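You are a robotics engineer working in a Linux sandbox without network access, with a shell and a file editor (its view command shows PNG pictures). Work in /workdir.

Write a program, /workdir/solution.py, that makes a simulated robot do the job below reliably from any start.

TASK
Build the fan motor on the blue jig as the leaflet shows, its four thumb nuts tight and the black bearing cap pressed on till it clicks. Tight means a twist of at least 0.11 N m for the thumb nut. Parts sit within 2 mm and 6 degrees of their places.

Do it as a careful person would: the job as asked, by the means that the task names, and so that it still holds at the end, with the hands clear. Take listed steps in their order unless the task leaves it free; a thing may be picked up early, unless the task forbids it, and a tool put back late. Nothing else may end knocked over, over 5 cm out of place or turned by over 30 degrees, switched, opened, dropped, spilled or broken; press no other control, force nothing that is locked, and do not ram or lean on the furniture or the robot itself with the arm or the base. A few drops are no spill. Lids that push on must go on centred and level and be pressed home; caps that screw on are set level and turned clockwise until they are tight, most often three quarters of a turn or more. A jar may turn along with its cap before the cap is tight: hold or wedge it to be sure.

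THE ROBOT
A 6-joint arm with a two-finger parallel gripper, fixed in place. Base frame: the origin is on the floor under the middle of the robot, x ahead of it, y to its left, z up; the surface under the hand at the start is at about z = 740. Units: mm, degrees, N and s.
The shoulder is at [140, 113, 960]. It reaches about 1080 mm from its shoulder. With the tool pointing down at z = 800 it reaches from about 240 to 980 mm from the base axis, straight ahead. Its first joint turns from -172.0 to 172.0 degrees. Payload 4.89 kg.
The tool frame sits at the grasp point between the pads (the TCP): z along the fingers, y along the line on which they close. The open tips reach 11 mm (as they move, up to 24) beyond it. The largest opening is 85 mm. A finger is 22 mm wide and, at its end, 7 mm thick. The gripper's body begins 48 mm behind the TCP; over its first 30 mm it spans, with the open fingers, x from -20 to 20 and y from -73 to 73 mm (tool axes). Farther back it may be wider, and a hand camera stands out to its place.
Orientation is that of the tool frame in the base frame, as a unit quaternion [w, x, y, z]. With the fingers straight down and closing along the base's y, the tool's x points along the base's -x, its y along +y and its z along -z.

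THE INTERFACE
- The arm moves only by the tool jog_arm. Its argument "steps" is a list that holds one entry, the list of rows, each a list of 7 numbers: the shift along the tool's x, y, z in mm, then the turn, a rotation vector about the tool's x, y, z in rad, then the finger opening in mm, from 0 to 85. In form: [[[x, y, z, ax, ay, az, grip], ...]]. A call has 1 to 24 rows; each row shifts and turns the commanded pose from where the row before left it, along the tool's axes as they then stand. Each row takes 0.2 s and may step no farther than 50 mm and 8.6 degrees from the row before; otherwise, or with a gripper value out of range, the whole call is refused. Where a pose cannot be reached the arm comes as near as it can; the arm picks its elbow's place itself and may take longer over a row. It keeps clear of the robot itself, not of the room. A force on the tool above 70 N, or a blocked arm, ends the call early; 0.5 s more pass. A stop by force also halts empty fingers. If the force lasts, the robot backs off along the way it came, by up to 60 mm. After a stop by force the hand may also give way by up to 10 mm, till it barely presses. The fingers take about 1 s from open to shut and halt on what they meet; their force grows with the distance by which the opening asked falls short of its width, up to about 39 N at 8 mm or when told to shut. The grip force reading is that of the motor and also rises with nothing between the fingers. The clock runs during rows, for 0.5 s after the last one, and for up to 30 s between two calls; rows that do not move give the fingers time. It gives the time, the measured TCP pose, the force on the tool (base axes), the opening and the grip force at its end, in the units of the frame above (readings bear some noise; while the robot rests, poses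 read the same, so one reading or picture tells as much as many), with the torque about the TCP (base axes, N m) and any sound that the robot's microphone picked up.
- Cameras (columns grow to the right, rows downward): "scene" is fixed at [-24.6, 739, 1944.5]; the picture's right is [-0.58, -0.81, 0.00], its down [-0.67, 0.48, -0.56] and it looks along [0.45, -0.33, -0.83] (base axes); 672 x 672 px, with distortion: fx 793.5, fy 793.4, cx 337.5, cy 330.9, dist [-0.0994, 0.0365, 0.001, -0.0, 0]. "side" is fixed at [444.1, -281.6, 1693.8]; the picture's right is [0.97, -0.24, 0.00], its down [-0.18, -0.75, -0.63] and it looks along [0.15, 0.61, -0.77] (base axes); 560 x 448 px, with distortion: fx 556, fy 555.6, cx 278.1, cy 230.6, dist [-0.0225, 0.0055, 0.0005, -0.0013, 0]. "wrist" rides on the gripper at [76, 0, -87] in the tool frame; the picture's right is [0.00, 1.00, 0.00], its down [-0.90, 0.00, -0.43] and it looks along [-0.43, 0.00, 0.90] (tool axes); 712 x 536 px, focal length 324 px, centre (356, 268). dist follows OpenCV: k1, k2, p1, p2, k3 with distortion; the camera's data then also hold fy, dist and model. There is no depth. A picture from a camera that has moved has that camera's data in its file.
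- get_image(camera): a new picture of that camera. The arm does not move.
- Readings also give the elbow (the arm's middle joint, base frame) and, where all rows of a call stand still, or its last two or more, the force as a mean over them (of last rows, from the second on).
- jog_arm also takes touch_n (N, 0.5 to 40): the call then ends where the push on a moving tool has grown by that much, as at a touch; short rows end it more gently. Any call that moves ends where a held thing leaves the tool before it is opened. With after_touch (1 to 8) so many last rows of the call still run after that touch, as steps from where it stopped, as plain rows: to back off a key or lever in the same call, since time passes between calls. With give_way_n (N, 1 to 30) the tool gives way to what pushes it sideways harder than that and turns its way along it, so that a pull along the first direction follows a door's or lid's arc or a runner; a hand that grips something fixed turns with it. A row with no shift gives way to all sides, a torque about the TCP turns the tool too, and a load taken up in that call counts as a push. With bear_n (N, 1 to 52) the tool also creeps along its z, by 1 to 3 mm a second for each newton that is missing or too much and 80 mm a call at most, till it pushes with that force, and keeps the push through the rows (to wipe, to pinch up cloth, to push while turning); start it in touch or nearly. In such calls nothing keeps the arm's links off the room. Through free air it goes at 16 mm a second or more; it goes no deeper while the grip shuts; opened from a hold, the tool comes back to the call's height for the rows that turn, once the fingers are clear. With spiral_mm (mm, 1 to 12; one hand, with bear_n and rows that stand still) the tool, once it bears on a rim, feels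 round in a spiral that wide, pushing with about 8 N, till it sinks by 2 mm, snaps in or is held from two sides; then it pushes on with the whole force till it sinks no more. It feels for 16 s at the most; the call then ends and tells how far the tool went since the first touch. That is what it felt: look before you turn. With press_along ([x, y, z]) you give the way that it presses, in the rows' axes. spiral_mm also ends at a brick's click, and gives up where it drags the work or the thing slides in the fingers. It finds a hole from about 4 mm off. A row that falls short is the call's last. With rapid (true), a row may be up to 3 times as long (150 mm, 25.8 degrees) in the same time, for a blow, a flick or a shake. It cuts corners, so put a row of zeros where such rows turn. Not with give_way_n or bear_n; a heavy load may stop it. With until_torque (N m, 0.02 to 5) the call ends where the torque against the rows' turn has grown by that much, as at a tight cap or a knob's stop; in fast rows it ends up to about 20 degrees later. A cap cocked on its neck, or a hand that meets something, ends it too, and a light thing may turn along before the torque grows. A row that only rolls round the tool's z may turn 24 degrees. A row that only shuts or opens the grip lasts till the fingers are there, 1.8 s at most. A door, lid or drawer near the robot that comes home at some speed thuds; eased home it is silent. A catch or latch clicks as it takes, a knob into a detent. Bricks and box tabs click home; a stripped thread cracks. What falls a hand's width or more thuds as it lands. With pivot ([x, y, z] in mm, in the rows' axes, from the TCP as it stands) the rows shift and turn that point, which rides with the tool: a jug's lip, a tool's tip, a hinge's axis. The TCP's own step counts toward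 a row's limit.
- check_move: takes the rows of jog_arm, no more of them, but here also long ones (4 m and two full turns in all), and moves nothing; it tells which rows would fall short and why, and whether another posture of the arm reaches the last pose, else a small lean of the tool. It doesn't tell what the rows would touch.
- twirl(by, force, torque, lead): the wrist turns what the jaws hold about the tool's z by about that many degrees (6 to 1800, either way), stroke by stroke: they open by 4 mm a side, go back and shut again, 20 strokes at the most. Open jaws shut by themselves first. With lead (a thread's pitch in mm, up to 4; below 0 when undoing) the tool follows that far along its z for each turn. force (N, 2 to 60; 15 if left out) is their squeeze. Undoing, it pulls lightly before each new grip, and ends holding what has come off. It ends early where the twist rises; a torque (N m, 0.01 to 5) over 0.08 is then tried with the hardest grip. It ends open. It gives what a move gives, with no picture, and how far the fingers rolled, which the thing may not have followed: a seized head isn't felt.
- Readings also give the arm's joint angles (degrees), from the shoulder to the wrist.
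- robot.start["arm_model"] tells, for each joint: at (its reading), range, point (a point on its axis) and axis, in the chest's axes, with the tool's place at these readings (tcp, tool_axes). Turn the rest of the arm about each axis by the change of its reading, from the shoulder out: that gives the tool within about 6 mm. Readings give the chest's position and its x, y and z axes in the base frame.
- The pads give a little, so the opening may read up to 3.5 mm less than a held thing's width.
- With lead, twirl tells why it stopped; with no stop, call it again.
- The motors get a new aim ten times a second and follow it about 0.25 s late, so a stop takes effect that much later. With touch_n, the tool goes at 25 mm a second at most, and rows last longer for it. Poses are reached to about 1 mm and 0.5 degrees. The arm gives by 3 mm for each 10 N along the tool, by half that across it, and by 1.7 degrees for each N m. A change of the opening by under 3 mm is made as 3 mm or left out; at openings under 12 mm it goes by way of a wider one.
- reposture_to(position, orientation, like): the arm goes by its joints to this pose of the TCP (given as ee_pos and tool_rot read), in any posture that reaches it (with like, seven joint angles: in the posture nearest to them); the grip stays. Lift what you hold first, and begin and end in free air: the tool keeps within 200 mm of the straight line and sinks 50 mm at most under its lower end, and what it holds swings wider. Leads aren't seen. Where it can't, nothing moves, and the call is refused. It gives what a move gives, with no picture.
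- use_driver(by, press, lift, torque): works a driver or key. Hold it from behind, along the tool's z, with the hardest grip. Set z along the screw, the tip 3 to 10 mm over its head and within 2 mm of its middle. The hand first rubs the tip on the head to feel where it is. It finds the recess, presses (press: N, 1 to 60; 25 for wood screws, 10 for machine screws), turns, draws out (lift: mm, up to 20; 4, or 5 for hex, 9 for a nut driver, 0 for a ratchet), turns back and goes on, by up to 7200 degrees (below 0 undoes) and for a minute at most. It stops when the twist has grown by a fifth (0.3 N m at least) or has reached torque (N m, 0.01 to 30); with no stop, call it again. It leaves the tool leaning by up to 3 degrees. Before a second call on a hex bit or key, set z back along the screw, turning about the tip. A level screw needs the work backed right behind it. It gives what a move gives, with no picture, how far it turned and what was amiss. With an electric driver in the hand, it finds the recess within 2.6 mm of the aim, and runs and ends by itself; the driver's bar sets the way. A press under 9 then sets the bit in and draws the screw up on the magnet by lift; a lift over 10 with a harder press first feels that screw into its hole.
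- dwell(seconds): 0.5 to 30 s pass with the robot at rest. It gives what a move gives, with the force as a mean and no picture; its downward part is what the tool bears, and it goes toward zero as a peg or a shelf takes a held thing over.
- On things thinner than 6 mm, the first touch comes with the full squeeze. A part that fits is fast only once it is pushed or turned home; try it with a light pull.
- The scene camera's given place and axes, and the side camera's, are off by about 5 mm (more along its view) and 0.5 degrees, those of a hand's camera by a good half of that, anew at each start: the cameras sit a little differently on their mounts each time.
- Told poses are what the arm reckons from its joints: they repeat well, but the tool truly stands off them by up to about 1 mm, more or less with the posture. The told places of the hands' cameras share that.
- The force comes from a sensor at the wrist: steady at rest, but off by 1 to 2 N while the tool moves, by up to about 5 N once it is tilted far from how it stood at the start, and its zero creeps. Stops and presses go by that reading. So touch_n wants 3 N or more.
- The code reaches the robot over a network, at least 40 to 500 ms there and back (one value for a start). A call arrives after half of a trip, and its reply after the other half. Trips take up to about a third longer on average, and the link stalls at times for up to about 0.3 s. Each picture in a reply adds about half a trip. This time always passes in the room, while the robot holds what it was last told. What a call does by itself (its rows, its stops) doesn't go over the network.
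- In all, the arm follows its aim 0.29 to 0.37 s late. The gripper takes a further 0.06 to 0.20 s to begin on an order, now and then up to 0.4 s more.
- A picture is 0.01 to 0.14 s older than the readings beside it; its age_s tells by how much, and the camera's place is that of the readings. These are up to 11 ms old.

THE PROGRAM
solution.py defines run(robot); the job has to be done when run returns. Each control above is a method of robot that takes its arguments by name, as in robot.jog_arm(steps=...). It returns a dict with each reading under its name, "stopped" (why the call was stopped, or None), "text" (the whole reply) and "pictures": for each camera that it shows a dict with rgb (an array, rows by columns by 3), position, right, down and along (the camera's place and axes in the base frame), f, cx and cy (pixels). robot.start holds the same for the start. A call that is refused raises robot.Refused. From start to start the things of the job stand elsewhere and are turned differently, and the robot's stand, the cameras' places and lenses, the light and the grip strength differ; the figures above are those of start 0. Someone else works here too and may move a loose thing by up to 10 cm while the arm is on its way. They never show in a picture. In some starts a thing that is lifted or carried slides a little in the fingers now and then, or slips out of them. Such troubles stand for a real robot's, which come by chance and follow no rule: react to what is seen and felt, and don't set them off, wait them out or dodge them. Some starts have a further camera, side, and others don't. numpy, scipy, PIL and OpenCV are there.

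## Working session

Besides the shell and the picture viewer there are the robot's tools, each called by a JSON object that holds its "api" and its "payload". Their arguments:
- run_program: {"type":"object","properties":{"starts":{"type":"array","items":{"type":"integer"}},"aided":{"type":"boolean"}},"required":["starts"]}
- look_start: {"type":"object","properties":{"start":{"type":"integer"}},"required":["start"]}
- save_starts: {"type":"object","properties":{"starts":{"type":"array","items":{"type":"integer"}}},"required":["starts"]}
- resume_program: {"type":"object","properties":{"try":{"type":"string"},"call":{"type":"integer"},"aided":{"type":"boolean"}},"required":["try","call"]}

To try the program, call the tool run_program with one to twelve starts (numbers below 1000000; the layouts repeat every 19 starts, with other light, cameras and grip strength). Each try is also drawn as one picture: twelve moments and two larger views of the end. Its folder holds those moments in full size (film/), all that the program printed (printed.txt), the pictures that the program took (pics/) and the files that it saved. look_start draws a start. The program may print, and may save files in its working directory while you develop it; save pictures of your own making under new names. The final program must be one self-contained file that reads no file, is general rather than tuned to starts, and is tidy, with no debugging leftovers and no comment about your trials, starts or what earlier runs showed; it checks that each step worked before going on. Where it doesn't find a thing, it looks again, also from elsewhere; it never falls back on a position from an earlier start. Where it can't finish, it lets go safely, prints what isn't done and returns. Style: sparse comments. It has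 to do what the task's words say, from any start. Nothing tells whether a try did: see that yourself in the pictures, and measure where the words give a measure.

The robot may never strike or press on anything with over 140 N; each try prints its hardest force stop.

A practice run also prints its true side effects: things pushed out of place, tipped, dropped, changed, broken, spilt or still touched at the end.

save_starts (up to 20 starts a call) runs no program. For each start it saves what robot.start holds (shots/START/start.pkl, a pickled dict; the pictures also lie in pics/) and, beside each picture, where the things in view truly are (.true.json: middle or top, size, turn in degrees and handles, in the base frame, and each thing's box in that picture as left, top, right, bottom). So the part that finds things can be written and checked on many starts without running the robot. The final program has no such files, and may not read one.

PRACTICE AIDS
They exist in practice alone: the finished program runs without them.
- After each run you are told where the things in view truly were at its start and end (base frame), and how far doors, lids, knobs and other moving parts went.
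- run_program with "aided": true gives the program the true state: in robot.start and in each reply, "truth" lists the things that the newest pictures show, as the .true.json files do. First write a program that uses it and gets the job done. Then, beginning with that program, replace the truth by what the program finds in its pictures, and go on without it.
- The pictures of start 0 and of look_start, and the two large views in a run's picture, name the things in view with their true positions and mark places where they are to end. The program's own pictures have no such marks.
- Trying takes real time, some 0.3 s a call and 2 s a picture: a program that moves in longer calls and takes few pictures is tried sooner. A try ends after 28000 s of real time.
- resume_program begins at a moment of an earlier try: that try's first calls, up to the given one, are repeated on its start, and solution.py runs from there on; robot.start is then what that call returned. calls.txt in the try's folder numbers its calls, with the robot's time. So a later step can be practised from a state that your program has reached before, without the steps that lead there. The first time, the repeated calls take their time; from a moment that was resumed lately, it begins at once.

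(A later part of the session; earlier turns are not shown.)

```bash
cd /workdir; cat dev/parts.py
```

```text
# ---------------------------------------------------------------- the parts

# hold: how far above the foot the finger tips go; outline: the edges seen from above; skirts: radius and height of
# the walls' lower edges; face: radius and height of a ring that has the part's colour
Part = namedtuple('Part', 'name width height hold colour face skirts outline')
REAR = Part('rear end shield', 58, 65, 7.5, 'grey', (27.5, 15), [], np.vstack([
    rectangle(29.1, 29.1, 15, 12, 14), circle(26, 15), holes(20, 3.1, 2, 8, 0)]))
STATOR = Part('wound stator', 58, 36, 11, 'brown', (22.5, 35), [], np.vstack([
    rectangle(29.1, 29.1, 28.5, 7, 18), holes(32.53, 2.2, 28.5, 4, 45)]))
FRONT = Part('front end shield', 58, 21, 6.5, 'grey', (26, 15), [], np.vstack([
    rectangle(29.1, 29.1, 15, 7, 14), holes(32.53, 2.1, 15, 4, 45), holes(20, 3.1, 15, 8, 0)]))
ROTOR = Part('rotor', 7.5, 108, 55, 'grey', (13, 38), [], circle(17.3, 37.6))
FELT = Part('felt oil ring', 22, 12, 6, 'cream', (9.2, 12), [(11, 0.3)], np.vstack([
    circle(11, 11.7), circle(7.3, 11.3, count=24)]))
BUSH = Part('bronze bush', 18, 18, 12, 'brown', (7, 18), [(7, 0.5)], np.vstack([
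    circle(9, 17.6), circle(4.1, 16.3, count=20)]))
SLEEVE = Part('spacer sleeve', 15, 10, 2.5, 'red', (6, 10), [(7.5, 0.3)], np.vstack([
    circle(7.5, 9.7), circle(4, 9.5, count=16)]))
NUT = Part('thumb nut', 18.5, 14, 7, 'yellow', (6, 14), [(9.25, 5.3)], np.vstack([
    circle(9.25, 13.7), circle(2.2, 13.7, count=12)]))
CAP = Part('bearing cap', 32, 21, 7, 'black', (10, 21), [(16.1, 0.3)], np.vstack([
    circle(16.1, 20.3), circle(4.4, 20.5, count=24)]))
PARTS = (REAR, STATOR, FRONT, ROTOR, CAP, FELT, NUT, BUSH, SLEEVE)

# ranges of hue (degrees), saturation and brightness
COLOURS = {'grey': ((-180, 180), (0, 0.33), (60, 256)), 'cream': ((-180, 180), (0, 0.45), (60, 256)),
           'black': ((-180, 180), (0, 0.5), (0, 110)), 'red': ((-25, 13), (0.35, 1), (35, 256)),
           'brown': ((10, 32), (0.4, 1), (35, 256)), 'yellow': ((32, 80), (0.25, 1), (45, 256))}


def is_square(part):
    return part.width == 58


def span(part):
    return 41 if is_square(part) else np.abs(part.outline[:, :2]).max()


def tint(view, part, pose):
    points = placed(circle(*part.face), pose)[:, :3]
    points = points[view.shows(points)]
    if not len(points):
        return 0, 0, 0
    rgb = np.clip(np.median(view.sample(view.project(points[None])), 1, keepdims=True), 0, 255)
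    hue, saturation, brightness = cv2.cvtColor(rgb, cv2.COLOR_RGB2HSV)[0, 0]
    return wrap(hue, 360), saturation, brightness


def has_colour(view, part, pose):
    return all(low <= value <= high for value, (low, high) in zip(tint(view, part, pose), COLOURS[part.colour]))


def edges_of(part, pose, view):
    """The part's edges that show in a view, in the part's own frame."""
    eye = ((view.eye - pose[:3]) @ turn(pose[3]))[:2]
    curves = [part.outline]
    for radius, z in part.skirts:
        skirt = circle(radius, z, count=72)
        curves.append(skirt[skirt[:, :2] @ eye / radius > radius + 0.4 * np.linalg.norm(eye)])
    return np.vstack(curves)


def square_grid(half, step):
    steps = np.arange(-half, half + step / 2, step)
    return np.array([(x, y, 0) for x in steps for y in steps])


def spot(view, part, pose, reach):
    """The part's pose within reach of a guess, at the guessed height, and how well it matches."""
    curve = edges_of(part, pose, view)
    shifts = square_grid(reach, 0.5 if reach < 3.5 else 1.0)
    pose = pose + [*shifts[view.match(placed(curve, pose), shifts).argmax()], 0]
    pose = fit_pose([view], curve, pose, [0, 1, 3] if is_square(part) else [0, 1], (2.5, 1.5))[0]
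    return pose, view.match(placed(curve, pose), np.zeros(3))[0]


def sound(view, part, pose, low, high):
    """How far above a guessed pose the part lies, between low and high, and how well it matches."""
    rises = np.arange(low, high, 0.25)
    scores = view.match(placed(edges_of(part, pose, view), pose), rises[:, None] * UP)
    return rises[scores.argmax()], scores.max()


def likely_poses(view, part, centre, half):
    """Where in a plan of the view the part's top edges may lie."""
    top = part.outline[:, 2].max()
    colours, places = view.plan(centre + top * UP, half, 1.0)
    grain = grain_of(colours) * view.in_frame(places)[..., None]
    rim = part.outline[part.outline[:, 2] > top - 1]
    yaws = np.arange(-45, 45, 4.5) if is_square(part) else [0.0]
    scores = []
    for yaw in yaws:
        curve = placed(rim, [0, 0, 0, yaw])
        across = -(curve[:, 4] + 1j * curve[:, 3]) ** 2 / len(curve)
        kernel = np.zeros((81, 81, 2), np.float32)
        np.add.at(kernel, tuple(np.rint(curve[:, :2].T + 40).astype(int)), np.column_stack([across.real, across.imag]))
        scores.append(sum(cv2.filter2D(grain[..., i], -1, kernel[..., i]) for i in (0, 1)))
    best, turned = np.max(scores, 0), np.argmax(scores, 0)
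    peaks = np.argwhere((best == cv2.dilate(best, np.ones((15, 15)))) & (best > 0.3))
    peaks = sorted(map(tuple, peaks), key=lambda peak: -best[peak])[:10]
    return [np.array([*places[peak][:2], centre[2], yaws[turned[peak]]]) for peak in peaks]


def loose_parts(view, centre, half, kinds=PARTS):
    """The parts that stand upright at the centre's height, as (part, pose)."""
    matches = []
    for part in kinds:
        for pose in likely_poses(view, part, centre, half):
            if has_colour(view, part, pose):
                pose, score = spot(view, part, pose, 1.5)
                if score > 0.45:
                    matches.append((score + span(part) / 200, part, pose))
    found = []
    for _, part, pose in sorted(matches, key=lambda match: -match[0]):
        if all(np.linalg.norm(pose[:2] - other[:2]) > 0.7 * (span(part) + span(kind)) for kind, other in found):
            found.append((part, pose))
    return found


def grip_place(part, pose, yaw, lean):
    """Where the tool stands to grip a part."""
    height = max(part.hold, 2.5 + 11 * np.sin(np.radians(lean))) + 6
    return at(pose, pose[2] + height) - attitude(yaw, lean)[:, 2] * (tip_reach(part.width) - 6)


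def clearance(part, pose, yaw, lean, margin, obstacles):
    """The room between the hand, opened round a part by margin a side, and the tops of the obstacles."""
    x, y, z = ((obstacles - grip_place(part, pose, yaw, lean)) @ attitude(yaw, lean)).T
    gap = part.width / 2 + margin
    room = np.inf
    for middle, half_x, half_y, bottom in ((0, 11, gap + 7, -3), (0, 11, gap + 13, 8), (0, 15, gap + 35, 36),
                                           (0, 22, 75, 62), (76, 35, 30, 85)):
        distance = np.maximum(np.abs(x - middle) - half_x, np.abs(y) - half_y)
        room = min(room, distance[tip_reach(part.width) - z > bottom].min(initial=np.inf))
    return room


def least_lean(part, pose, yaw):
    return next((lean for lean in range(0, 46, 3)
                 if reaches(grip_place(part, pose, yaw, lean) + 60 * UP, attitude(yaw, lean))), None)


def best_grasp(part, pose, obstacles):
    """The yaw, lean and opening with which the hand reaches the part and has most room."""
    yaws = wrap(pose[3], 90) + np.array([0, -90, 90]) if is_square(part) else np.arange(-90, 91, 7.5)
    ways = [(yaw, least_lean(part, pose, yaw)) for yaw in yaws if abs(yaw) <= 100]
    grasps = [(min(clearance(part, pose, yaw, lean, margin, obstacles), margin - 1, 6) - abs(yaw) / 200 - lean / 10,
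               yaw, lean, margin) for yaw, lean in ways if lean is not None for margin in (7, 5, 3.5, 2.5)]
    if not grasps:
        raise Trouble(f'the {part.name} lies out of reach')
    _, yaw, lean, margin = max(grasps)
    return yaw, lean, part.width + 2 * margin


def bulk(part, pose):
    """Points along the top of a part."""
    if part is ROTOR:
        return placed(np.vstack([part.outline, circle(4, part.height)]), pose)[:, :3]
    return placed(np.vstack([part.outline, holes(32.53, 2, part.height, 4, 45)] if part is REAR else [part.outline]),
                  pose)[:, :3]


# seat: the level of the part's foot above the jig; entry: the level at which it first meets something;
# base: the part whose edges tell where the motor stands, and its level; place: its offset from the motor's axis
Step = namedtuple('Step', 'part seat entry base place', defaults=[(0, 0)])
STEPS = (Step(REAR, 0, 7, None), Step(FELT, 3, 10, (REAR, 0)), Step(BUSH, 3, 16, (REAR, 0)),
         Step(STATOR, 14, 60, (REAR, 0)), Step(ROTOR, 3, 34, (STATOR, 14)), Step(SLEEVE, 42, SHAFT_TOP, (STATOR, 14)),
         Step(FRONT, 42, SHAFT_TOP, (STATOR, 14)),
         *(Step(NUT, 57, STUD_TOP, (FRONT, 42), (x * STUD, y * STUD)) for x, y in ((1, -1), (-1, 1), (1, 1), (-1, -1))),
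         Step(FELT, 57, SHAFT_TOP, (FRONT, 42)), Step(BUSH, 57, SHAFT_TOP, (FRONT, 42)),
         Step(CAP, 57, SHAFT_TOP, (FRONT, 42)))
```

```bash
cd /workdir; cat dev/job.py; cat dev/harness.py dev/quick.py dev/ed.py dev/tools.py
```

```text
# ---------------------------------------------------------------- the job

class Job:
    def __init__(self, robot):
        self.robot = robot
        self.hand = Hand(robot)
        self.travel = self.hand.position[2]
        self.jig = self.motor = None
        self.done = 0
        self.sights = []
        self.trays = []
        self.loose = []
        self.fixtures = []
        self.held = None
        self.offset, self.held_yaw = np.zeros(3), 0.0

    # ---- getting about

    @property
    def table(self):
        return self.jig[2] - JIG_HEIGHT

    @property
    def motor_top(self):
        fitted = [step.part for step in STEPS[:self.done]]
        return SHAFT_TOP if any(part is ROTOR for part in fitted) else STUD_TOP if fitted else 7.0

    def go(self, target, yaw, lean=0.0, high=0.0):
        """Up, across above everything, and down."""
        hand = self.hand
        for _ in range(5):
            level = max(self.travel, high, target[2])
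            path = [target]
            if np.linalg.norm(target[:2] - hand.aim[:2]) > 3:
                path[:0] = [drawn_in(at(hand.aim, level), hand.aim_axes)] * int(hand.position[2] < level - 3)
                path[-1:-1] = [drawn_in(at(target, level), attitude(yaw, lean))] * int(target[2] < level - 3)
            stop = hand.move(*path, yaw=yaw, lean=lean, stride=22 if self.held else 45)
            if not stop and np.linalg.norm(hand.position - target) < 5:
                return
            log('  go stop', stop[:70], hand.position - target)
            if self.held:
                self.check_hold()
        raise Trouble('the arm could not get to where it had to go')

    def look_at(self, place, z, slant, yaw=0.0):
        """A picture from above, with the camera standing off the place by slant, or by more if it lies far out."""
        def stand():
            return at(place[:2] + turn(yaw)[:2, 0] * (MOUNT[0] - slant), z)

        if np.linalg.norm(drawn_in(stand(), attitude(yaw)) - stand()) > 40:
            yaw = np.degrees(np.arctan2(place[1], place[0] - FIRST_JOINT[0]))
        self.go(drawn_in(stand(), attitude(yaw)), yaw)
        return self.hand.look()

    # ---- the jig

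    def find_jig(self):
        level = NOMINAL_TABLE + JIG_HEIGHT
        for place in self.likely_jig_places(level):
            view = self.look_at(place, level + 190, 45)
            for guess in blue_plates(*view.plan(at(place, level), 250, 1.5), 1.5)[:1]:
                if self.calibrate_on(guess):
                    return
        raise Trouble('the jig was not found')

    def likely_jig_places(self, level):
        for fresh in (False, True):
            for camera in ('scene', 'side'):
                if camera in self.robot.start['pictures']:
                    source = self.robot.get_image(camera=camera) if fresh else self.robot.start
                    plan = fixed_plan(source['pictures'][camera], level)
                    self.sights += [box.mean(0) for box in green_trays(*plan) if in_work_area(box.mean(0))]
                    yield from [pose[:2] for pose in blue_plates(*plan) if in_work_area(pose)][:1]
        yield from (np.array([650.0, y]) for y in (0, 250, 500, -250))

    def calibrate_on(self, guess):
        hand = self.hand
        views, guesses, shifts = [], [], []
        for yaw, height, eye in ((0, 190, (-45, 0)), (-100, 80, (20, 45)), (0, 70, (-40, 55)), (0, 70, (-40, -55)),
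                                 (100, 80, (20, -45))):
            place = guess[:2] + turn(guess[3])[:2, :2] @ eye + turn(yaw)[:2, 0] * MOUNT[0]
            hand.jog(hand.rows_to(at(place, guess[2] + height), yaw=yaw) + [[0] * 6] * 3)
            views.append(hand.look())
            guess = (blue_plates(*views[-1].plan(guess, 150, 1.0), 1.0) + [guess])[0]
            guesses.append(guess)
            shifts.append(views[-1].tool + hand.shift - hand.position)
        mount, jig, share = calibrate(views, guesses)
        log('jig', jig, 'mount', mount[:3], np.degrees(mount[3:]), 'share', share, 'shift', np.mean(shifts, 0))
        if share < 0.6 or abs(jig[2] - guess[2]) > 20:
            return False
        hand.mount, hand.shift = mount, np.mean(shifts, 0)
        self.jig = jig - [*hand.shift, 0]
        self.motor = self.jig.copy()
        self.travel = self.jig[2] + 145
        return True

    # ---- finding and taking a part

    def floor_at(self, place):
        on_tray = any(cv2.pointPolygonTest(np.float32(box), tuple(map(float, place[:2])), False) > 0
                      for box in self.trays)
        return self.table + TRAY_FLOOR * on_tray

    def take_stock(self, view):
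        """Notes the trays and the loose parts that a view shows."""
        centre = at(view.eye - 60 * view.tool_axes[:, 0], self.table + TRAY_FLOOR)
        for box in green_trays(*view.plan(centre + 6 * UP, 200, 2.0), 2.0):
            if cv2.contourArea(np.float32(box)) > 46000:
                self.trays = [old for old in self.trays if np.linalg.norm(old.mean(0) - box.mean(0)) > 150] + [box]
        kept = [(part, pose) for part, pose in self.loose
                if np.abs(pose[:2] - centre[:2]).max() > 170 or not view.shows(placed(part.outline, pose)[:, :3]).all()]
        seen = [(part, pose) for part, pose in loose_parts(view, centre, 190)
                if np.linalg.norm(pose[:2] - self.motor[:2]) > 50]
        self.loose = seen + [(part, pose) for part, pose in kept
                             if all(np.linalg.norm(pose[:2] - other[:2]) > 12 for _, other in seen)]
        log('  stock', [(part.name.split()[-1][:4], *pose[:2].round().astype(int).tolist()) for part, pose in seen])

    def search_places(self):
        around = [self.jig[:2] + [x, y] for y in (0, -200, 200, -400, 400) for x in (-20, -170)]
        places = []
        for place in [box.mean(0) for box in self.trays] + self.sights + around:
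            if in_work_area(place) and all(np.linalg.norm(place - other) > 70 for other in places):
                places.append(place)
        return places

    def locate(self, part):
        """Finds a loose part of this kind and measures it from straight above."""
        for place in [None] + self.search_places():
            if place is not None:
                self.hand.grip = 85
                self.take_stock(self.look_at(place, self.travel + 35, 55))
            for _ in range(3):
                known = [pose for kind, pose in self.loose if kind is part]
                if not known:
                    break
                guess = min(known, key=lambda pose: np.linalg.norm(pose[:2] - self.motor[:2]))
                view = self.look_at(guess, self.travel + (20 if part is ROTOR else 0), 15)
                pose, score = spot(view, part, np.array([*guess[:2], self.floor_at(guess), guess[3]]), 5)
                log(part.name, 'above', pose, score, self.truth_of(part, pose))
                self.loose = [item for item in self.loose if item[1] is not guess]
                if score > 0.42 and has_colour(view, part, pose):
                    return pose
                self.take_stock(view)
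        raise Trouble(f'no {part.name} was found')

    def obstacles(self):
        rims = [line(at(box[i], self.table + 12), at(box[i - 1], self.table + 12), 80)[:, :3]
                for box in self.trays for i in range(4)]
        jig = placed(JIG_OUTLINE, self.jig)[:, :3]
        motor = placed(rectangle(35, 35, min(self.motor_top, 78), 0), self.motor)[:, :3]
        return np.vstack([jig, motor, *rims, *self.fixtures, *(bulk(*item) for item in self.loose)])

    def pick(self, part, pose, yaw, lean, opening):
        """Grips the part at a pose and lifts it a little. Tells whether it is held."""
        hand = self.hand
        hand.grip = opening
        target = grip_place(part, pose, yaw, lean)
        self.go(target + UP * (12 if part is ROTOR else part.height + 6 - part.hold + lean / 4), yaw, lean)
        stop = hand.move(target, yaw=yaw, lean=lean, touch_n=6)
        seen, score = spot(hand.look(), part, pose, 3)
        log('  down', yaw, lean, opening, seen - pose, score, stop[:40])
        if stop or score < 0.25:
            return False
        hand.set_grip(FELT_GRIP if part is FELT else 0)
        view = hand.look()
        between = view.tool + view.tool_axes[:, 2] * (tip_reach(part.width) - 6)
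        seen, score = spot(view, part, np.array([*between[:2], pose[2], yaw]), 2)
        log('  gripped', hand.opening, hand.reading['grasp_force'], view.tool_axes.T @ (seen[:3] - view.tool), score)
        if not self.grips(part) or score < 0.25:
            hand.set_grip(opening)
            return False
        self.held = part
        self.offset = view.tool_axes.T @ (seen[:3] - view.tool)
        self.held_yaw = wrap(seen[3] - yaw_of(view.tool_axes), 90) if is_square(part) else 0.0
        if part is ROTOR:
            self.fixtures.append(placed(circle(17, 18), pose)[:, :3])
        return True

    def free_place(self, part, near, yaw, lean):
        """A pose on a tray with room for the part and the hand, where the upright hand can take it."""
        obstacles = self.obstacles()
        places = []
        for shift in square_grid(240, 12):
            xy = near[:2] + shift[:2]
            pose = np.array([*xy, self.floor_at(xy), yaw])
            if reaches(at(xy, self.travel), attitude(0)) and np.linalg.norm(xy - self.motor[:2]) > 130:
                room = np.abs((obstacles - pose[:3]) @ turn(yaw))[:, :2].max(1).min() - part.width / 2
                room = min(room, clearance(part, pose, yaw, lean, 5, obstacles), 14)
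                places.append((room + 10 * (pose[2] > self.table) - np.linalg.norm(shift) / 50, *pose))
        return np.array(max(places)[1:])

    def bring_near(self, part, pose, yaw, lean):
        """Sets a part that only the leaning hand could reach down nearer."""
        place = self.free_place(part, pose, yaw, lean)
        self.go(place[:3] + 45 * UP - attitude(yaw, lean) @ self.offset, yaw, lean)
        self.check_hold()
        goal = place[:3] - attitude(yaw, lean) @ self.offset
        stop = self.hand.move(goal - 2 * UP, yaw=yaw, lean=lean, touch_n=5)
        log('  set down', place, self.hand.position - goal, stop[:40], self.truth_of(part))
        self.let_go(part)
        self.loose.append((part, place))

    def grips(self, part):
        return -3.5 < self.hand.opening - part.width < 2.5

    def check_hold(self):
        """Looks whether the part is still held, and how far it has slid in the fingers."""
        part, view = self.held, self.hand.look()
        pose = np.array([*(view.tool + view.tool_axes @ self.offset), yaw_of(view.tool_axes) + self.held_yaw])
        rise, score = sound(view, part, pose, -min(part.height, 50), 4)
        log('  in hand', rise, score, self.hand.opening, self.hand.reading['grasp_force'], self.truth_of(part))
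        if not self.grips(part) or (part is FELT and not (score > 0.2 and has_colour(view, part, pose + [0, 0, rise, 0]))):
            raise Lost()
        if abs(rise) > 1.3 and score > 0.25:
            self.offset[2] -= rise
        return view

    # ---- fitting a part

    def place_of(self, step):
        return self.motor[:2] + turn(self.motor[3])[:2, :2] @ step.place

    def over(self, xy, level, yaw):
        """Where the tool stands when the held part's foot is at a level above the jig."""
        return at(xy, self.jig[2] + level) - attitude(yaw) @ self.offset

    def survey(self, step):
        """With the part in the hand, looks straight down on the motor."""
        for _ in range(3):
            z = max(self.travel, self.jig[2] + self.motor_top + 16 + self.offset[2])
            self.go(drawn_in(at(self.motor[:2] + turn(self.motor[3])[:2, 0] * 72, z), attitude(0)), self.motor[3])
            view = self.check_hold()
            if step.base:
                base, level = step.base
                pose, score = spot(view, base, np.array([*self.motor[:2], self.jig[2] + level, self.motor[3]]), 3)
            else:
                pose, score = fit_pose([view], JIG_OUTLINE, self.jig, [0, 1, 3], (3, 2))
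            log('  motor', pose - self.jig, score)
            if score > 0.35:
                self.motor[[0, 1, 3]] = pose[[0, 1, 3]]
                return view
            for jig in blue_plates(*view.plan(self.jig, 200, 1.0), 1.0)[:1]:
                self.jig = fit_pose([view], JIG_OUTLINE, jig, [0, 1, 3], (8, 5, 3, 2))[0]
                self.motor = self.jig.copy()
        raise Trouble('the motor was not seen on the jig')

    def shaft_tip(self, view):
        shifts = square_grid(2, 0.25)
        tip = placed(np.vstack([circle(3.75, SHAFT_TOP - 1.3), circle(2.5, SHAFT_TOP, count=16)]), self.motor)
        scores = view.match(tip, shifts) - 0.06 * np.linalg.norm(shifts, axis=1)
        log('  shaft', shifts[scores.argmax()], scores.max())
        return self.motor[:2] + shifts[scores.argmax(), :2]

    def push_down(self, part, z, force):
        """Straight down to z, until the push has grown by force. Gives how far above z it ended."""
        hand = self.hand
        for _ in range(3):
            stop = hand.rise(z - 1 - 0.3 * force - hand.aim[2], touch_n=force)
            if not self.grips(part):
                raise Lost()
            if 'left the tool' not in stop:
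                break
        return hand.position[2] - z

    def lower(self, step, level, yaw, first):
        """Lowers the part from above first to a level at its place. Tells whether it got there."""
        hand, part = self.hand, step.part
        start, goal = self.over(first, step.entry + 7, yaw), self.over(self.place_of(step), level, yaw)
        self.go(start, yaw, high=self.jig[2] + self.motor_top + 12 + self.offset[2])
        hand.trim(start)
        slack = 3.0 if part is CAP else 2.0
        short = self.push_down(part, goal[2], 5)
        log('  lowered', hand.position - goal, hand.force)
        # Feeling about on the shaft's tip would tip the motor, and the felt would slide in the fingers.
        if part is not FELT and slack < short < STUD_TOP + 4 - level:
            short = self.push_down(part, goal[2], 10)
            log('  pushed', hand.position - goal, hand.force)
            if short > slack:
                hand.jog([[0] * 6] * 3, bear_n=6, spiral_mm=2)
                log('  spiral', hand.position - goal, hand.force, (hand.reading['stopped'] or '')[:30])
                short = hand.position[2] - goal[2]
        return short < slack

    def put(self, step):
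        """Sets the held part in its place and fastens it."""
        hand, part = self.hand, step.part
        for attempt in range(7):
            view = self.survey(step)
            yaw = self.motor[3] - self.held_yaw
            first = self.shaft_tip(view) if step.entry == SHAFT_TOP else self.place_of(step)
            first = first + turn(130 * attempt)[:2, 0] * 0.8 * (attempt > 1)
            hand.heard = ''
            if part is NUT:
                square = self.motor[3] + 45 * np.sign(np.prod(step.place))
                if self.lower(step, NUT_START, square + STROKE / 2, first):
                    return self.tighten(step, square)
            elif self.lower(step, step.seat, yaw, first):
                return self.press_cap() if part is CAP else True
        raise Trouble(f'the {part.name} would not go into its place')

    def tighten(self, step, square):
        """Runs the nut down in strokes that keep the finger links clear of the shaft, then tightens it by feel."""
        hand = self.hand
        station = at(self.place_of(step), self.jig[2] + 65 + tip_reach(NUT.width))
        hand.jog(rolling(STROKE, 0))
        self.held = None
        for _ in range(20):
            hand.set_grip(25)
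            hand.move(station, yaw=hand.yaw)
            for _ in range(14):
                back = rolling(hand.yaw - square - STROKE / 2, 25)
                stop = hand.jog(back + rolling(STROKE, 0) + (rolling(-STROKE, 25) + rolling(STROKE, 0)) * 2,
                                until_torque=0.1)
                log('   strokes', hand.position - station, hand.yaw - square, hand.opening, stop[:50])
                if stop or not self.grips(NUT):
                    break
            if 'torque' in stop and self.twist_tight(square):
                return True
            if not self.grips(NUT):
                return False
        return False

    def twist_tight(self, square):
        hand = self.hand
        for _ in range(30):
            if hand.yaw < square - STROKE / 2 + 5 or not self.grips(NUT):
                hand.set_grip(25)
                hand.jog(rolling(hand.yaw - square - STROKE / 2, 25) + [[0] * 7])
            twist = hand.reading['wrist_torque'][2]
            hand.jog(rolling(np.clip((TIGHT + 0.03 - twist) * 100, 4, 12), 0))
            log('   twist', hand.yaw - square, hand.reading['wrist_torque'][2], hand.opening, hand.heard)
            if hand.reading['wrist_torque'][2] >= TIGHT:
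                return True
        return False

    def press_cap(self):
        hand = self.hand
        for force in (18, 30):
            hand.rise(-12, stride=2, touch_n=force)
            log('   pressed', hand.position[2] - self.over(self.motor, 57, 0)[2], hand.force, hand.heard)
            if re.search('snap|click', hand.heard):
                return True
        return False

    def let_go(self, part):
        hand = self.hand
        self.held = None
        hand.set_grip(max(part.width + 6, hand.opening))
        hand.rise(max(self.travel - hand.aim[2], 0), stride=30)

    def is_seated(self, step):
        self.hand.grip = 85
        view = self.look_at(self.place_of(step), self.travel, 125, self.motor[3])
        goal = np.array([*self.place_of(step), self.jig[2] + step.seat, self.motor[3]])
        pose, score = spot(view, step.part, goal, 2)
        log('  seated', pose - goal, score, np.array(tint(view, step.part, pose)), self.truth_of(step.part, goal))
        return score > 0.3 and np.linalg.norm(pose[:2] - goal[:2]) < 4.5 and has_colour(view, step.part, pose)

    def install(self, step):
        part = step.part
        for _ in range(8):
            pose = self.locate(part)
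            yaw, lean, opening = best_grasp(part, pose, self.obstacles())
            if not self.pick(part, pose, yaw, lean, opening):
                self.take_stock(self.look_at(pose, self.travel + 35, 55))
                continue
            try:
                if lean:
                    self.bring_near(part, pose, yaw, lean)
                    continue
                fastened = self.put(step)
            except Lost:
                place = self.hand.position
                log('  LOST', place, self.hand.heard, self.truth_of(part))
                self.let_go(part)
                if np.linalg.norm(place[:2] - self.motor[:2]) < 45:
                    self.is_seated(step)
                    raise Trouble('DEV STOP')
                self.hand.grip = 85
                self.take_stock(self.look_at((place[:2] + pose[:2]) / 2, self.travel + 35, 55))
                log('  truth', [(t['centre'], t['foot_top_z'], t['tilt']) for t in self.robot.truth if t['name'] == part.name])
                continue
            self.let_go(part)
            seated = self.is_seated(step)
            if not seated: log('  NOT SEATED')
            if fastened:
                return
            raise Trouble('DEV STOP')
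        raise Trouble(f'the {part.name} could not be fitted')


import pickle, os, traceback
np.set_printoptions(precision=2, suppress=True, linewidth=250)
LOG = open('log.txt', 'w')
def log(*a):
    print(*[round(float(x), 2) if isinstance(x, (float, np.floating)) else x for x in a], file=LOG, flush=True)

class Counting:
    def __init__(self, robot, n=0):
        self._r = robot; self.n = n; self.start = robot.start; self.Refused = robot.Refused; self.truth = robot.start.get('truth'); self.pics = 0
    def __getattr__(self, k):
        f = getattr(self._r, k)
        def g(**kw):
            r = f(**kw); self.n += 1
            if r.get('truth') is not None: self.truth = r['truth']
            with open('calls.log', 'a') as o:
                s = {a: (np.array(b).round(2).tolist() if a == 'steps' else b) for a, b in kw.items()}
                o.write(f"#{self.n} {k} {s}\n   " + r['text'].replace('\n', ' | ') + '\n')
            if 'heard' in r['text']: log('  HEARD', self.n, re.findall('heard: (.*)', r['text']))
            if k == 'get_image':
                pickle.dump((r['pictures'], JOB.hand.opening, JOB.hand.mount, JOB.hand.shift, r.get('truth')), open(f'v{self.n:03d}.pkl', 'wb'))
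                LOG.write(f'<{self.n}>')
            return r
        return g

def truth_of(self, part, near=None):
    c = [t for t in self.robot.truth or [] if t['name'] == part.name]
    if not c: return ''
    near = self.hand.position if near is None else near
    t = min(c, key=lambda t: np.linalg.norm(np.subtract(t['centre'], near[:3])))
    return f"[true {t['centre'][:2]} foot {t['foot_top_z'][0] - self.jig[2]:.1f} yaw {t['yaw']} tilt {t['tilt']}]"
Job.truth_of = truth_of

class Pick(pickle.Pickler):
    def persistent_id(self, o): return o.name if isinstance(o, Part) else None
class Unpick(pickle.Unpickler):
    def persistent_load(self, n): return [p for p in PARTS if p.name == n][0]

def run(robot):
    global JOB
    robot = Counting(robot)
    job = JOB = Job(robot)
    def save(i):
        with open(f'state{i}.pkl', 'wb') as f:
            Pick(f).dump((robot.n, {k: v for k, v in job.__dict__.items() if k not in ('robot', 'hand')}, {k: v for k, v in job.hand.__dict__.items() if k != 'robot'}))
        log(f'--- step {i} call {robot.n} t {job.hand.reading["t"]}')
    try:
        if RESUME:
            robot.n, js, hs = Unpick(open(f'/workdir/runs/{RESUME[0]}/state{RESUME[1]}.pkl', 'rb')).load()
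            job.__dict__.update(js); job.hand.__dict__.update(hs)
        else:
            job.find_jig()
        while True:
            save(job.done)
            if job.done in (len(STEPS), STOP): break
            job.install(STEPS[job.done]); job.done += 1
        EXTRA(job)
        print('OK', job.done)
    except Exception as e:
        log(traceback.format_exc()); print('FAIL', job.done, repr(e))
        job.hand.look()
        for c in robot.start['pictures'] if not RESUME else ['scene']: robot.get_image(camera=c)
def EXTRA(job): pass
def quick(self, step, square):
    self.hand.jog(rolling(STROKE, 0)); self.held = None
    return True
Job.tighten = quick
def sub(f, a, b, n=1):
    s = open(f).read(); assert s.count(a) >= 1, (f, a); assert n == 0 or s.count(a) == n, (f, a, s.count(a)); open(f, 'w').write(s.replace(a, b))
def between(f, a, b, new):
    s = open(f).read(); i = s.index(a); k = s.index(b, i + 1) if b else len(s); open(f, 'w').write(s[:i] + new + s[k:])
c, p, j, h = 'dev/core.py', 'dev/parts.py', 'dev/job.py', 'dev/harness.py'
import pickle, glob, re, sys, os
exec(open('/workdir/dev/core.py').read()); exec(open('/workdir/dev/parts.py').read())
np.set_printoptions(precision=2, suppress=True, linewidth=200)
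def rundir(r): return glob.glob(f'/workdir/runs/{int(r):03d}_*')[0] if str(r).isdigit() else '/workdir/runs/' + r.replace('s', '_start')
def nums(r): return sorted(int(re.findall(r'v(\d+)\.pkl', f)[0]) for f in glob.glob(rundir(r) + '/v*.pkl'))
def LV(r, n):
    p, o, m, s, t = pickle.load(open(f'{rundir(r)}/v{n:03d}.pkl', 'rb'))
    v = View(p['wrist'], o, m, s); v.rgb = p['wrist']['rgb']; v.truth = t; v.n = n
    return v
def crop(v, centre=None, s=100, size=400, X=None, label=None, gamma=0.8):
    if centre is None: centre = v.tool + v.tool_axes @ [0, 0, 25]
    u = v.project(np.array(centre, float)[:3]).astype(int) if len(centre) > 2 else np.array(centre); k = size / (2 * s)
    u = np.clip(u, 0, [712, 536])
    im = cv2.copyMakeBorder(v.rgb[:, :, ::-1], 400, 400, 400, 400, 0)
    im = cv2.resize(im[u[1] + 400 - s:u[1] + 400 + s, u[0] + 400 - s:u[0] + 400 + s], (size, size), interpolation=cv2.INTER_CUBIC)
    im = (255 * (im / 255.) ** gamma).astype(np.uint8)
    if X is not None:
        for q, ok in zip(v.project(X[:, :3]), v.shows(X[:, :3])):
            q = (q - u + s + 0.5) * k - 0.5
            cv2.circle(im, (int(q[0] * 16), int(q[1] * 16)), 14, (255, 0, 255) if ok else (255, 255, 0), -1, cv2.LINE_AA, 4)
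    cv2.putText(im, str(v.n if label is None else label), (4, 16), 0, 0.55, (0, 255, 255), 1)
    return im
def sheet(ims, cols, name='/workdir/m.png'):
    ims = list(ims) + [np.zeros_like(ims[0])] * (-len(ims) % cols)
    cv2.imwrite(name, np.vstack([np.hstack(ims[i:i + cols]) for i in range(0, len(ims), cols)]))
```

```bash
cd /workdir; ls runs | tail -20; cat runs/021_start4/log.txt | cut -c1-220 | head -150
```

```text
019_start10
019_start11
019_start12
019_start5
020_start0
020_start13
020_start5
020_start7
021_start13
021_start14
021_start15
021_start16
021_start17
021_start18
021_start2
021_start3
021_start4
021_start6
021_start8
021_start9
<2><4><6><8><10><12>jig [819.64 314.29 756.84  -0.18] mount [ 2.22 -0.49 -0.85] [-0.05 -0.03 -0.09] share 0.92 shift [-0.6  -0.28  0.17]
--- step 0 call 12 t 24.3
<14>  stock [('nut', 724, 70), ('slee', 857, 131), ('nut', 724, 132), ('bush', 790, 132), ('roto', 856, 69), ('nut', 724, 8), ('bush', 790, 70), ('nut', 790, 8), ('cap', 856, 7)]
<16>  stock [('shie', 839, 581), ('stat', 818, 488), ('shie', 712, 511), ('ring', 749, 576), ('ring', 717, 633)]
<18>rear end shield above [712.46 511.36 742.96 -12.58] 0.97 [true [712.0, 512.0] foot -12.7 yaw -102.0 tilt 0]
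<21>  down -12.58 0 72 [ 0.35 -0.34  0.    0.03] 0.55 
<23>  gripped 58.1 21.5 [-0.67  0.06 26.45] 0.56
<25>  in hand 0.0 0.36 58.1 21.6 [true [891.0, 314.0] foot 119.3 yaw -90.0 tilt 0]
  motor [ 0.03  0.24  0.   -0.02] 0.81
  lowered [ 0.8  -0.04  4.98] [-0.4  0.1 -1.7]
  pushed [ 0.8  -0.24 -0.12] [ 1.1 -0.3  0.7]
<32>  seated [ 0.71 -0.63  0.    0.71] 0.75 [ 35.32   0.13 160.66] [true [820.0, 315.0] foot 1.3 yaw -89.0 tilt 0]
--- step 1 call 32 t 64.4
<34>felt oil ring above [749.37 576.78 742.96   0.  ] 0.98 [true [749.0, 577.0] foot -12.7 yaw -102.0 tilt 0]
<37>  down 0.0 0 36 [-0.06  0.34  0.    0.  ] 0.93 
<39>  gripped 19.1 2.5 [-0.04  0.67 30.82] 0.64
<41>  in hand -0.25 0.42 19.1 2.0 [true [892.0, 315.0] foot 116.3 yaw -105.0 tilt 0]
  motor [-0.31  0.04  0.    0.7 ] 0.95
  lowered [ 0.9  -0.13 -0.09] [0.  0.  0.5]
<48>  seated [ 0.79 -0.9   0.    0.  ] 0.93 [ 42.3    0.25 246.84] [true [820.0, 314.0] foot 4.3 yaw -105.0 tilt 0]
--- step 2 call 48 t 92.8
<50>bronze bush above [790.34 131.98 742.96   0.  ] 0.92 [true [790.0, 132.0] foot -12.7 yaw -90.0 tilt 0]
<53>  down 0.0 0 32 [ 0.27 -0.08  0.    0.  ] 0.78 
<55>  gripped 18.0 22.2 [-0.01 -0.03 35.94] 0.67
<57>  in hand -0.5 0.81 18.0 22.3 [true [891.0, 315.0] foot 110.3 yaw -89.0 tilt 0]
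  motor [ 0.23 -0.37  0.    0.02] 0.96
  lowered [0.24 0.28 9.6 ] [ 0.1  0.2 -0.5]
  pushed [0.24 0.48 0.5 ] [0.1 0.4 0.8]
<64>  seated [ 0.1 -0.1  0.   0. ] 0.73 [ 20.1    0.76 131.47] [true [820.0, 315.0] foot 4.3 yaw -91.0 tilt 0]
--- step 3 call 64 t 118.3
<66>wound stator above [817.53 487.84 742.96 -12.55] 0.94 [true [817.0, 488.0] foot -12.7 yaw -102.0 tilt 0]
<69>  down -12.55 0 72 [-0.35  0.63  0.    0.12] 0.66 
<71>  gripped 58.1 22.2 [ 0.   -0.05 30.66] 0.55
<73>  in hand 0.0 0.53 58.1 21.6 [true [893.0, 314.0] foot 115.3 yaw -90.0 tilt 0]
  motor [ 0.12 -0.23  0.    0.  ] 0.96
  lowered [ 0.74  0.13 33.58] [ 0.3 -0.1 -2.2]
  pushed [ 0.44  0.43 32.28] [ 0.2  0.  -4. ]
  spiral [-1.36 -0.67  0.48] [ 1.4  1.4 -2. ] stopped in row 3: it sank and 
<81>  seated [-0.88 -0.76  0.    0.13] 0.58 [15.46  0.85 94.84] [true [819.0, 314.0] foot 15.3 yaw -90.0 tilt 0]
--- step 4 call 81 t 153.3
<83>rotor above [856.26  70.47 742.96   0.  ] 0.97 [true [856.0, 70.0] foot -12.7 yaw -90.0 tilt 0]
<86>  down 0.0 0 21.5 [ 0.48 -0.68  0.    0.  ] 0.74 
<88>  gripped 7.7 21.8 [-0.05  0.02 78.97] 0.84
<90>  in hand -1.0 0.88 7.7 21.7 [true [892.0, 315.0] foot 81.3 yaw -90.0 tilt 0]
  motor [-0.45 -0.49 14.    0.14] 0.86
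  lowered [0.86 0.24 0.26] [-0.4 -0.2  0.3]
<96>  seated [ 0.44 -0.61  0.    0.  ] 0.5 [ 25.85   0.19 117.42] [true [820.0, 315.0] foot 4.3 yaw -90.0 tilt 0]
--- step 5 call 96 t 178.2
<98>spacer sleeve above [856.29 131.54 742.96   0.  ] 0.96 [true [856.0, 132.0] foot -12.7 yaw -90.0 tilt 0]
<101>  down 0.0 0 29 [0.26 0.48 0.   0.  ] 0.81 
<103>  gripped 14.7 21.5 [-0.44 -0.02 26.82] 0.55
<105>  in hand -0.25 0.72 14.7 21.6 [true [891.0, 315.0] foot 128.3 yaw -90.0 tilt 0]
  motor [-0.65 -0.59 14.    0.17] 0.85
  shaft [0.25 0.5  0.  ] 0.68
  lowered [ 0.95 -0.39  0.31] [0.3 0.1 0.7]
<112>  seated [ 0.92 -0.32  0.    0.  ] 0.65 [  4.63   0.75 138.  ] [true [819.0, 314.0] foot 43.3 yaw -90.0 tilt 0]
--- step 6 call 112 t 204.8
<114>front end shield above [838.32 581.58 742.96 -12.53] 0.99 [true [838.0, 582.0] foot -12.7 yaw -102.0 tilt 0]
<117>  down -12.53 21 72 [ 0.24  0.34  0.   -0.04] 0.82 
<119>  gripped 58.1 21.6 [ 4.24 -0.03 25.1 ] 0.8
  go stop stopped in row 5: the held thing left the tool; the commanded pose is  [66.99 20.09 48.28]
<121>  in hand -9.75 0.08 8.8 0.7 [true [834.0, 584.0] foot -12.7 yaw -102.0 tilt 0]
  LOST [828.4 578.8 861.2]  [true [834.0, 584.0] foot -12.7 yaw -102.0 tilt 0]
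<125>  stock [('shie', 834, 584), ('ring', 717, 633)]
  truth [([834.0, 584.0, 754.0], [744.0, 765.0], 0)]
<127>front end shield above [834.54 583.83 742.96 -11.72] 0.99 [true [834.0, 584.0] foot -12.7 yaw -102.0 tilt 0]
<130>  down -11.72 21 72 [-0.44  0.5   0.   -0.04] 0.82 
<132>  gripped 58.1 21.5 [ 4.86  0.01 24.66] 0.8
<134>  in hand 0.0 0.64 58.1 21.4 [true [774.0, 549.0] foot 31.3 yaw -102.0 tilt 0]
  set down [774.54 547.83 742.96 -11.72] [-0.32 -0.09  0.17] stopped in row 2: the force on the tool  [true [774.0, 548.0] foot -12.7 yaw -102.0 tilt 0]
<139>front end shield above [774.65 547.79 742.96 -11.84] 1.0 [true [774.0, 548.0] foot -12.7 yaw -102.0 tilt 0]
<142>  down -11.84 0 72 [-0.27 -0.13  0.    0.01] 0.92 
<144>  gripped 58.1 21.4 [-0.3   0.05 25.63] 0.9
<146>  in hand 0.0 0.67 58.1 21.6 [true [891.0, 314.0] foot 127.3 yaw -90.0 tilt 0]
  motor [-0.55 -0.5  14.   -0.09] 0.84
  shaft [0.25 0.5  0.  ] 0.46
  lowered [0.6  0.69 0.5 ] [-0.2  0.   0.9]
<153>  seated [0.63 0.14 0.   0.09] 0.64 [ 30.47   0.17 131.48] [true [820.0, 315.0] foot 43.3 yaw -90.0 tilt 0]
--- step 7 call 153 t 278.9
<155>thumb nut above [724.56 131.76 742.96   0.  ] 0.98 [true [724.0, 132.0] foot -12.7 yaw -90.0 tilt 0]
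<158>  down 0.0 0 32.5 [-0.48  0.2   0.    0.  ] 0.81 
<160>  gripped 18.7 21.6 [-0.14  0.14 32.02] 0.7
<162>  in hand -0.25 0.67 18.7 21.4 [true [891.0, 314.0] foot 128.3 yaw -90.0 tilt 0]
  motor [ 0.06  0.24 42.    0.09] 0.89
  lowered [-0.23 -0.12  0.21] [-0.2  0.4  0.7]
<169>  seated [ 2.48 -0.61  0.    0.  ] 0.55 [ 38.56   0.76 127.92] [true [843.0, 292.0] foot 62.3 yaw 178.0 tilt 0]
--- step 8 call 169 t 307.9
<171>thumb nut above [724.31  69.69 742.96   0.  ] 0.99 [true [724.0, 70.0] foot -12.7 yaw -90.0 tilt 0]
<174>  down 0.0 0 32.5 [1.79 2.75 0.   0.  ] 0.04 
<176>  stock [('bush', 790, 69), ('nut', 802, 105), ('nut', 724, 7), ('nut', 790, 7)]
<178>thumb nut above [801.33 105.02 742.96   0.  ] 0.98 [true [801.0, 106.0] foot -12.7 yaw -98.0 tilt 0]
<181>  down 30.0 0 32.5 [-0.17  0.34  0.    0.  ] 0.78 
<183>  gripped 18.7 22.0 [ 0.48 -0.01 30.85] 0.65
<185>  in hand -0.5 0.74 18.7 21.5 [true [891.0, 315.0] foot 127.3 yaw -128.0 tilt 1]
  motor [-0.03  0.09 42.    0.08] 0.81
  lowered [-0.23 -0.22  0.29] [-0.2  0.1  0.9]
<192>  seated [3.88 0.68 0.   0.  ] 0.7 [ 38.79   0.77 127.47] [true [797.0, 338.0] foot 62.3 yaw 140.0 tilt 0]
--- step 9 call 192 t 346.2
<194>thumb nut above [790.3    7.74 742.96   0.  ] 0.98 [true [790.0, 8.0] foot -12.7 yaw -90.0 tilt 0]
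<197>  down 0.0 0 32.5 [-0.12  0.31  0.    0.  ] 0.74 
<199>  gripped 18.7 21.8 [ 0.42  0.1  30.79] 0.64
<201>  in hand 0.0 0.71 18.7 21.6 [true [891.0, 316.0] foot 127.3 yaw -98.0 tilt 1]
  motor [ 0.4   0.23 42.   -0.84] 0.72
  lowered [ 0.36 -0.    3.84] [ 0.2  0.1 -0.1]
  pushed [ 0.16  0.3  -0.36] [-3.8  1.8  7.2]
<210>  seated [ 2.68 -0.04  0.    0.  ] 0.61 [ 38.73   0.77 129.24] [true [843.0, 338.0] foot 62.3 yaw -113.0 tilt 0]
--- step 10 call 210 t 377.4
<212>thumb nut above [724.4    7.78 742.96   0.  ] 0.99 [true [724.0, 8.0] foot -12.7 yaw -90.0 tilt 0]
<215>  down 0.0 0 32.5 [-0.11  0.17  0.    0.  ] 0.79 
<217>  gripped 18.7 21.7 [ 0.14  0.07 31.62] 0.67
<219>  in hand -0.5 0.69 18.7 21.5 [true [892.0, 314.0] foot 128.3 yaw -90.0 tilt 0]
  motor [ 0.33  0.29 42.   -0.82] 0.67
  lowered [-0.04 -0.2  -0.09] [0.  0.4 1.3]
<226>  seated [ 3.12 -0.89  0.    0.  ] 0.68 [ 38.66   0.77 119.45] [true [797.0, 292.0] foot 62.3 yaw -93.0 tilt 0]
--- step 11 call 226 t 405.3
<228>felt oil ring above [716.47 633.03 742.96   0.  ] 0.96 [true [716.0, 634.0] foot -12.7 yaw -102.0 tilt 0]
<231>  down 0.0 0 36 [0.05 0.4  0.   0.  ] 0.93 
<233>  gripped 18.5 13.3 [-0.58  1.78 30.35] 0.49
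<236>  stock [('ring', 717, 633)]
<238>felt oil ring above [716.82 632.52 742.96   0.  ] 0.97 [true [716.0, 633.0] foot -12.7 yaw -105.0 tilt 0]
<241>  down 0.0 0 36 [-0.18  0.34  0.    0.  ] 0.93 
<243>  gripped 20.0 1.9 [-0.21  0.36 30.16] 0.63
<245>  in hand -0.25 0.47 20.0 2.2 [true [893.0, 314.0] foot 127.3 yaw -106.0 tilt 1]
  motor [ 0.18  0.22 42.   -0.94] 0.58
  shaft [-0.25  0.25  0.  ] 0.69
  lowered [0.2  0.28 0.38] [ 0.1 -0.2  1.1]
<251>  seated [ 0.43 -0.23  0.    0.  ] 0.67 [ 39.32   0.29 177.88] [true [820.0, 315.0] foot 58.3 yaw -106.0 tilt 0]
--- step 12 call 251 t 448.7
<253>bronze bush above [790.1   69.62 742.96   0.  ] 0.91 [true [790.0, 70.0] foot -12.7 yaw -90.0 tilt 0]
<256>  down 0.0 0 32 [0.3  0.28 0.   0.  ] 0.76 
<258>  gripped 18.0 22.5 [-0.19  0.01 36.72] 0.66
<260>  in hand -0.5 0.8 18.0 21.8 [true [892.0, 314.0] foot 128.3 yaw -91.0 tilt 0]
  motor [ 0.36  0.33 42.   -1.05] 0.57
  shaft [-0.25  0.    0.  ] 0.41
  lowered [-0.21 -0.19 -0.09] [-0.3 -0.1  0.3]
<266>  seated [-1.9  -0.93  0.    0.  ] 0.3 [ 22.84   0.77 104.39] [true [820.0, 315.0] foot 58.3 yaw -92.0 tilt 0]
  NOT SEATED
--- step 13 call 266 t 476.2
<268>bearing cap above [856.24   7.36 742.96   0.  ] 0.83 [true [856.0, 8.0] foot -12.7 yaw -90.0 tilt 0]
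<271>  down 0.0 0 46 [-0.02  0.41  0.    0.  ] 0.69 
<273>  gripped 32.3 21.3 [-0.45  0.1  30.54] 0.67
<275>  in hand 0.0 0.74 32.3 22.4 [true [892.0, 314.0] foot 127.3 yaw -91.0 tilt 0]
  motor [ 0.14  0.3  42.   -1.09] 0.57
  shaft [-0.25  0.    0.  ] 0.62
  lowered [-1.12 -0.07  5.1 ] [0.1 0.5 0.2]
  HEARD 279 ['snap']
  pushed [-1.02 -0.07  2.8 ] [ 0.3  0.5 -4.2]
   pressed -1.4 [-0.5  0.4 10.9] snap
<284>  seated [ 0.18 -0.42  0.    0.  ] 0.48 [29.39  0.15 36.65] [true [820.0, 315.0] foot 58.3 yaw -103.0 tilt 0]
--- step 14 call 284 t 508.3
```

View /workdir/start0/pics/000_side.png

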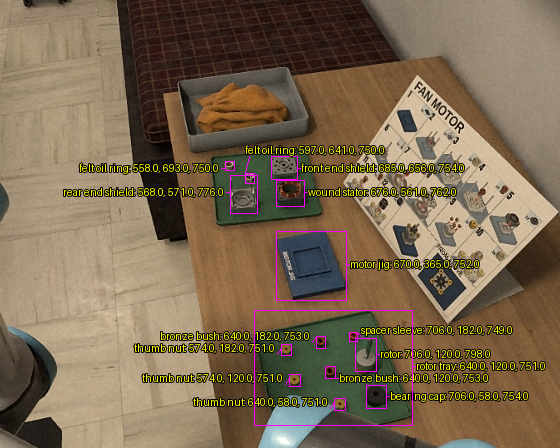

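```bash
cd /workdir; grep -n -B3 -A8 "LOST" runs/021_start14/log.txt runs/021_start16/log.txt runs/020_start*/log.txt | cut -c1-230 | head -120; grep -h "in hand -[2-9]\|in hand -[1-9][0-9]" runs/02*/log.txt | cut -c1-150
```

```text
runs/021_start14/log.txt-66-  shaft [ 0.5  -0.25  0.  ] 0.72
runs/021_start14/log.txt-67-  go stop stopped in row 3: the held thing left the tool; the commanded pose is  [31.7   0.12  3.53]
runs/021_start14/log.txt-68-<134>  in hand -10.0 0.13 17.6 1.6 [true [927.0, 276.0] foot -22.3 yaw 97.0 tilt 167]
runs/021_start14/log.txt:69:  LOST [851.4 314.6 911.5]  [true [927.0, 276.0] foot -22.3 yaw 97.0 tilt 167]
runs/021_start14/log.txt-70-<138>  seated [-0.67  2.35  0.    0.24] 0.05 [11.34  0.28 75.45] [true [923.0, 278.0] foot -17.3 yaw 99.0 tilt 180]
runs/021_start14/log.txt-71-Traceback (most recent call last):
runs/021_start14/log.txt-72-  File "solution.py", line 990, in install
runs/021_start14/log.txt-73-    fastened = self.put(step)
runs/021_start14/log.txt-74-  File "solution.py", line 916, in put
runs/021_start14/log.txt-75-    elif self.lower(step, step.seat, yaw, first):
runs/021_start14/log.txt-76-         ~~~~~~~~~~^^^^^^^^^^^^^^^^^^^^^^^^^^^^^
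runs/021_start14/log.txt-77-  File "solution.py", line 888, in lower
--
runs/021_start16/log.txt-8-  HEARD 24 ['thud']
runs/021_start16/log.txt-9-  go stop stopped in row 19: the held thing left the tool; the commanded pose is [ 0.55  0.12 -0.02]
runs/021_start16/log.txt-10-<25>  in hand -29.0 0.09 47.3 0.0 [true [816.0, 276.0] foot -21.4 yaw -115.0 tilt 95]
runs/021_start16/log.txt:11:  LOST [742.3 265.3 902.4] thud [true [816.0, 276.0] foot -21.4 yaw -115.0 tilt 95]
runs/021_start16/log.txt-12-<29>  stock [('stat', 671, 474), ('ring', 592, 553)]
runs/021_start16/log.txt-13-  truth [([816.0, 276.0, 767.0], [736.0, 799.0], 95)]
runs/021_start16/log.txt-14-<31>  stock [('nut', 574, 20), ('nut', 574, -42), ('nut', 574, 82), ('slee', 706, 82), ('bush', 640, 83), ('roto', 706, 20), ('nut', 640, -42), ('bush', 640, 21), ('cap', 706, -42)]
runs/021_start16/log.txt-15-<33>  stock [('shie', 679, 570), ('stat', 671, 474), ('ring', 591, 553), ('ring', 551, 604)]
runs/021_start16/log.txt-16-<35>  stock [('slee', 706, 82), ('nut', 574, 82), ('bush', 640, 82)]
runs/021_start16/log.txt-17-<37>  stock [('bush', 639, 83), ('nut', 573, 82)]
runs/021_start16/log.txt-18-<39>  stock [('nut', 573, 20), ('bush', 640, 20), ('bush', 640, 83), ('nut', 574, 82), ('nut', 574, -42)]
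runs/021_start16/log.txt-19-<41>  stock [('shie', 679, 569), ('ring', 591, 553), ('ring', 551, 604), ('stat', 670, 474)]
--
runs/020_start13/log.txt-37-  HEARD 82 ['thud']
runs/020_start13/log.txt-38-  go stop stopped in row 6: the held thing left the tool; the commanded pose is  [-39.91  87.73  -0.  ]
runs/020_start13/log.txt-39-<83>  in hand 2.5 0.04 0.0 21.7 [true [811.0, 488.0] foot -12.8 yaw -88.0 tilt 0]
runs/020_start13/log.txt:40:  LOST [851.7 401.6 901.8] thud
runs/020_start13/log.txt-41-<87>  seated [ 0.64 -1.87  0.   -0.35] 0.04 [ 23.75   0.23 112.22] [true [811.0, 488.0] foot -12.8 yaw -88.0 tilt 0]
runs/020_start13/log.txt-42-  NOT SEATED
runs/020_start13/log.txt-43-Traceback (most recent call last):
runs/020_start13/log.txt-44-  File "solution.py", line 1046, in run
runs/020_start13/log.txt-45-    job.install(STEPS[job.done]); job.done += 1
runs/020_start13/log.txt-46-    ~~~~~~~~~~~^^^^^^^^^^^^^^^^^
runs/020_start13/log.txt-47-  File "solution.py", line 988, in install
runs/020_start13/log.txt-48-    raise Trouble('DEV STOP')
<83>  in hand -7.25 0.58 57.9 38.4 [true [740.0, 365.0] foot 108.5 yaw -91.0 tilt 1]
<73>  in hand -5.75 0.5 58.0 31.5 [true [893.0, 216.0] foot 108.0 yaw -90.0 tilt 1]
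<132>  in hand -6.0 0.63 58.0 40.6 [true [892.0, 313.0] foot 121.7 yaw -90.0 tilt 1]
<134>  in hand -10.0 0.13 17.6 1.6 [true [927.0, 276.0] foot -22.3 yaw 97.0 tilt 167]
<25>  in hand -29.0 0.09 47.3 0.0 [true [816.0, 276.0] foot -21.4 yaw -115.0 tilt 95]
<121>  in hand -9.75 0.08 8.8 0.7 [true [834.0, 584.0] foot -12.7 yaw -102.0 tilt 0]
```

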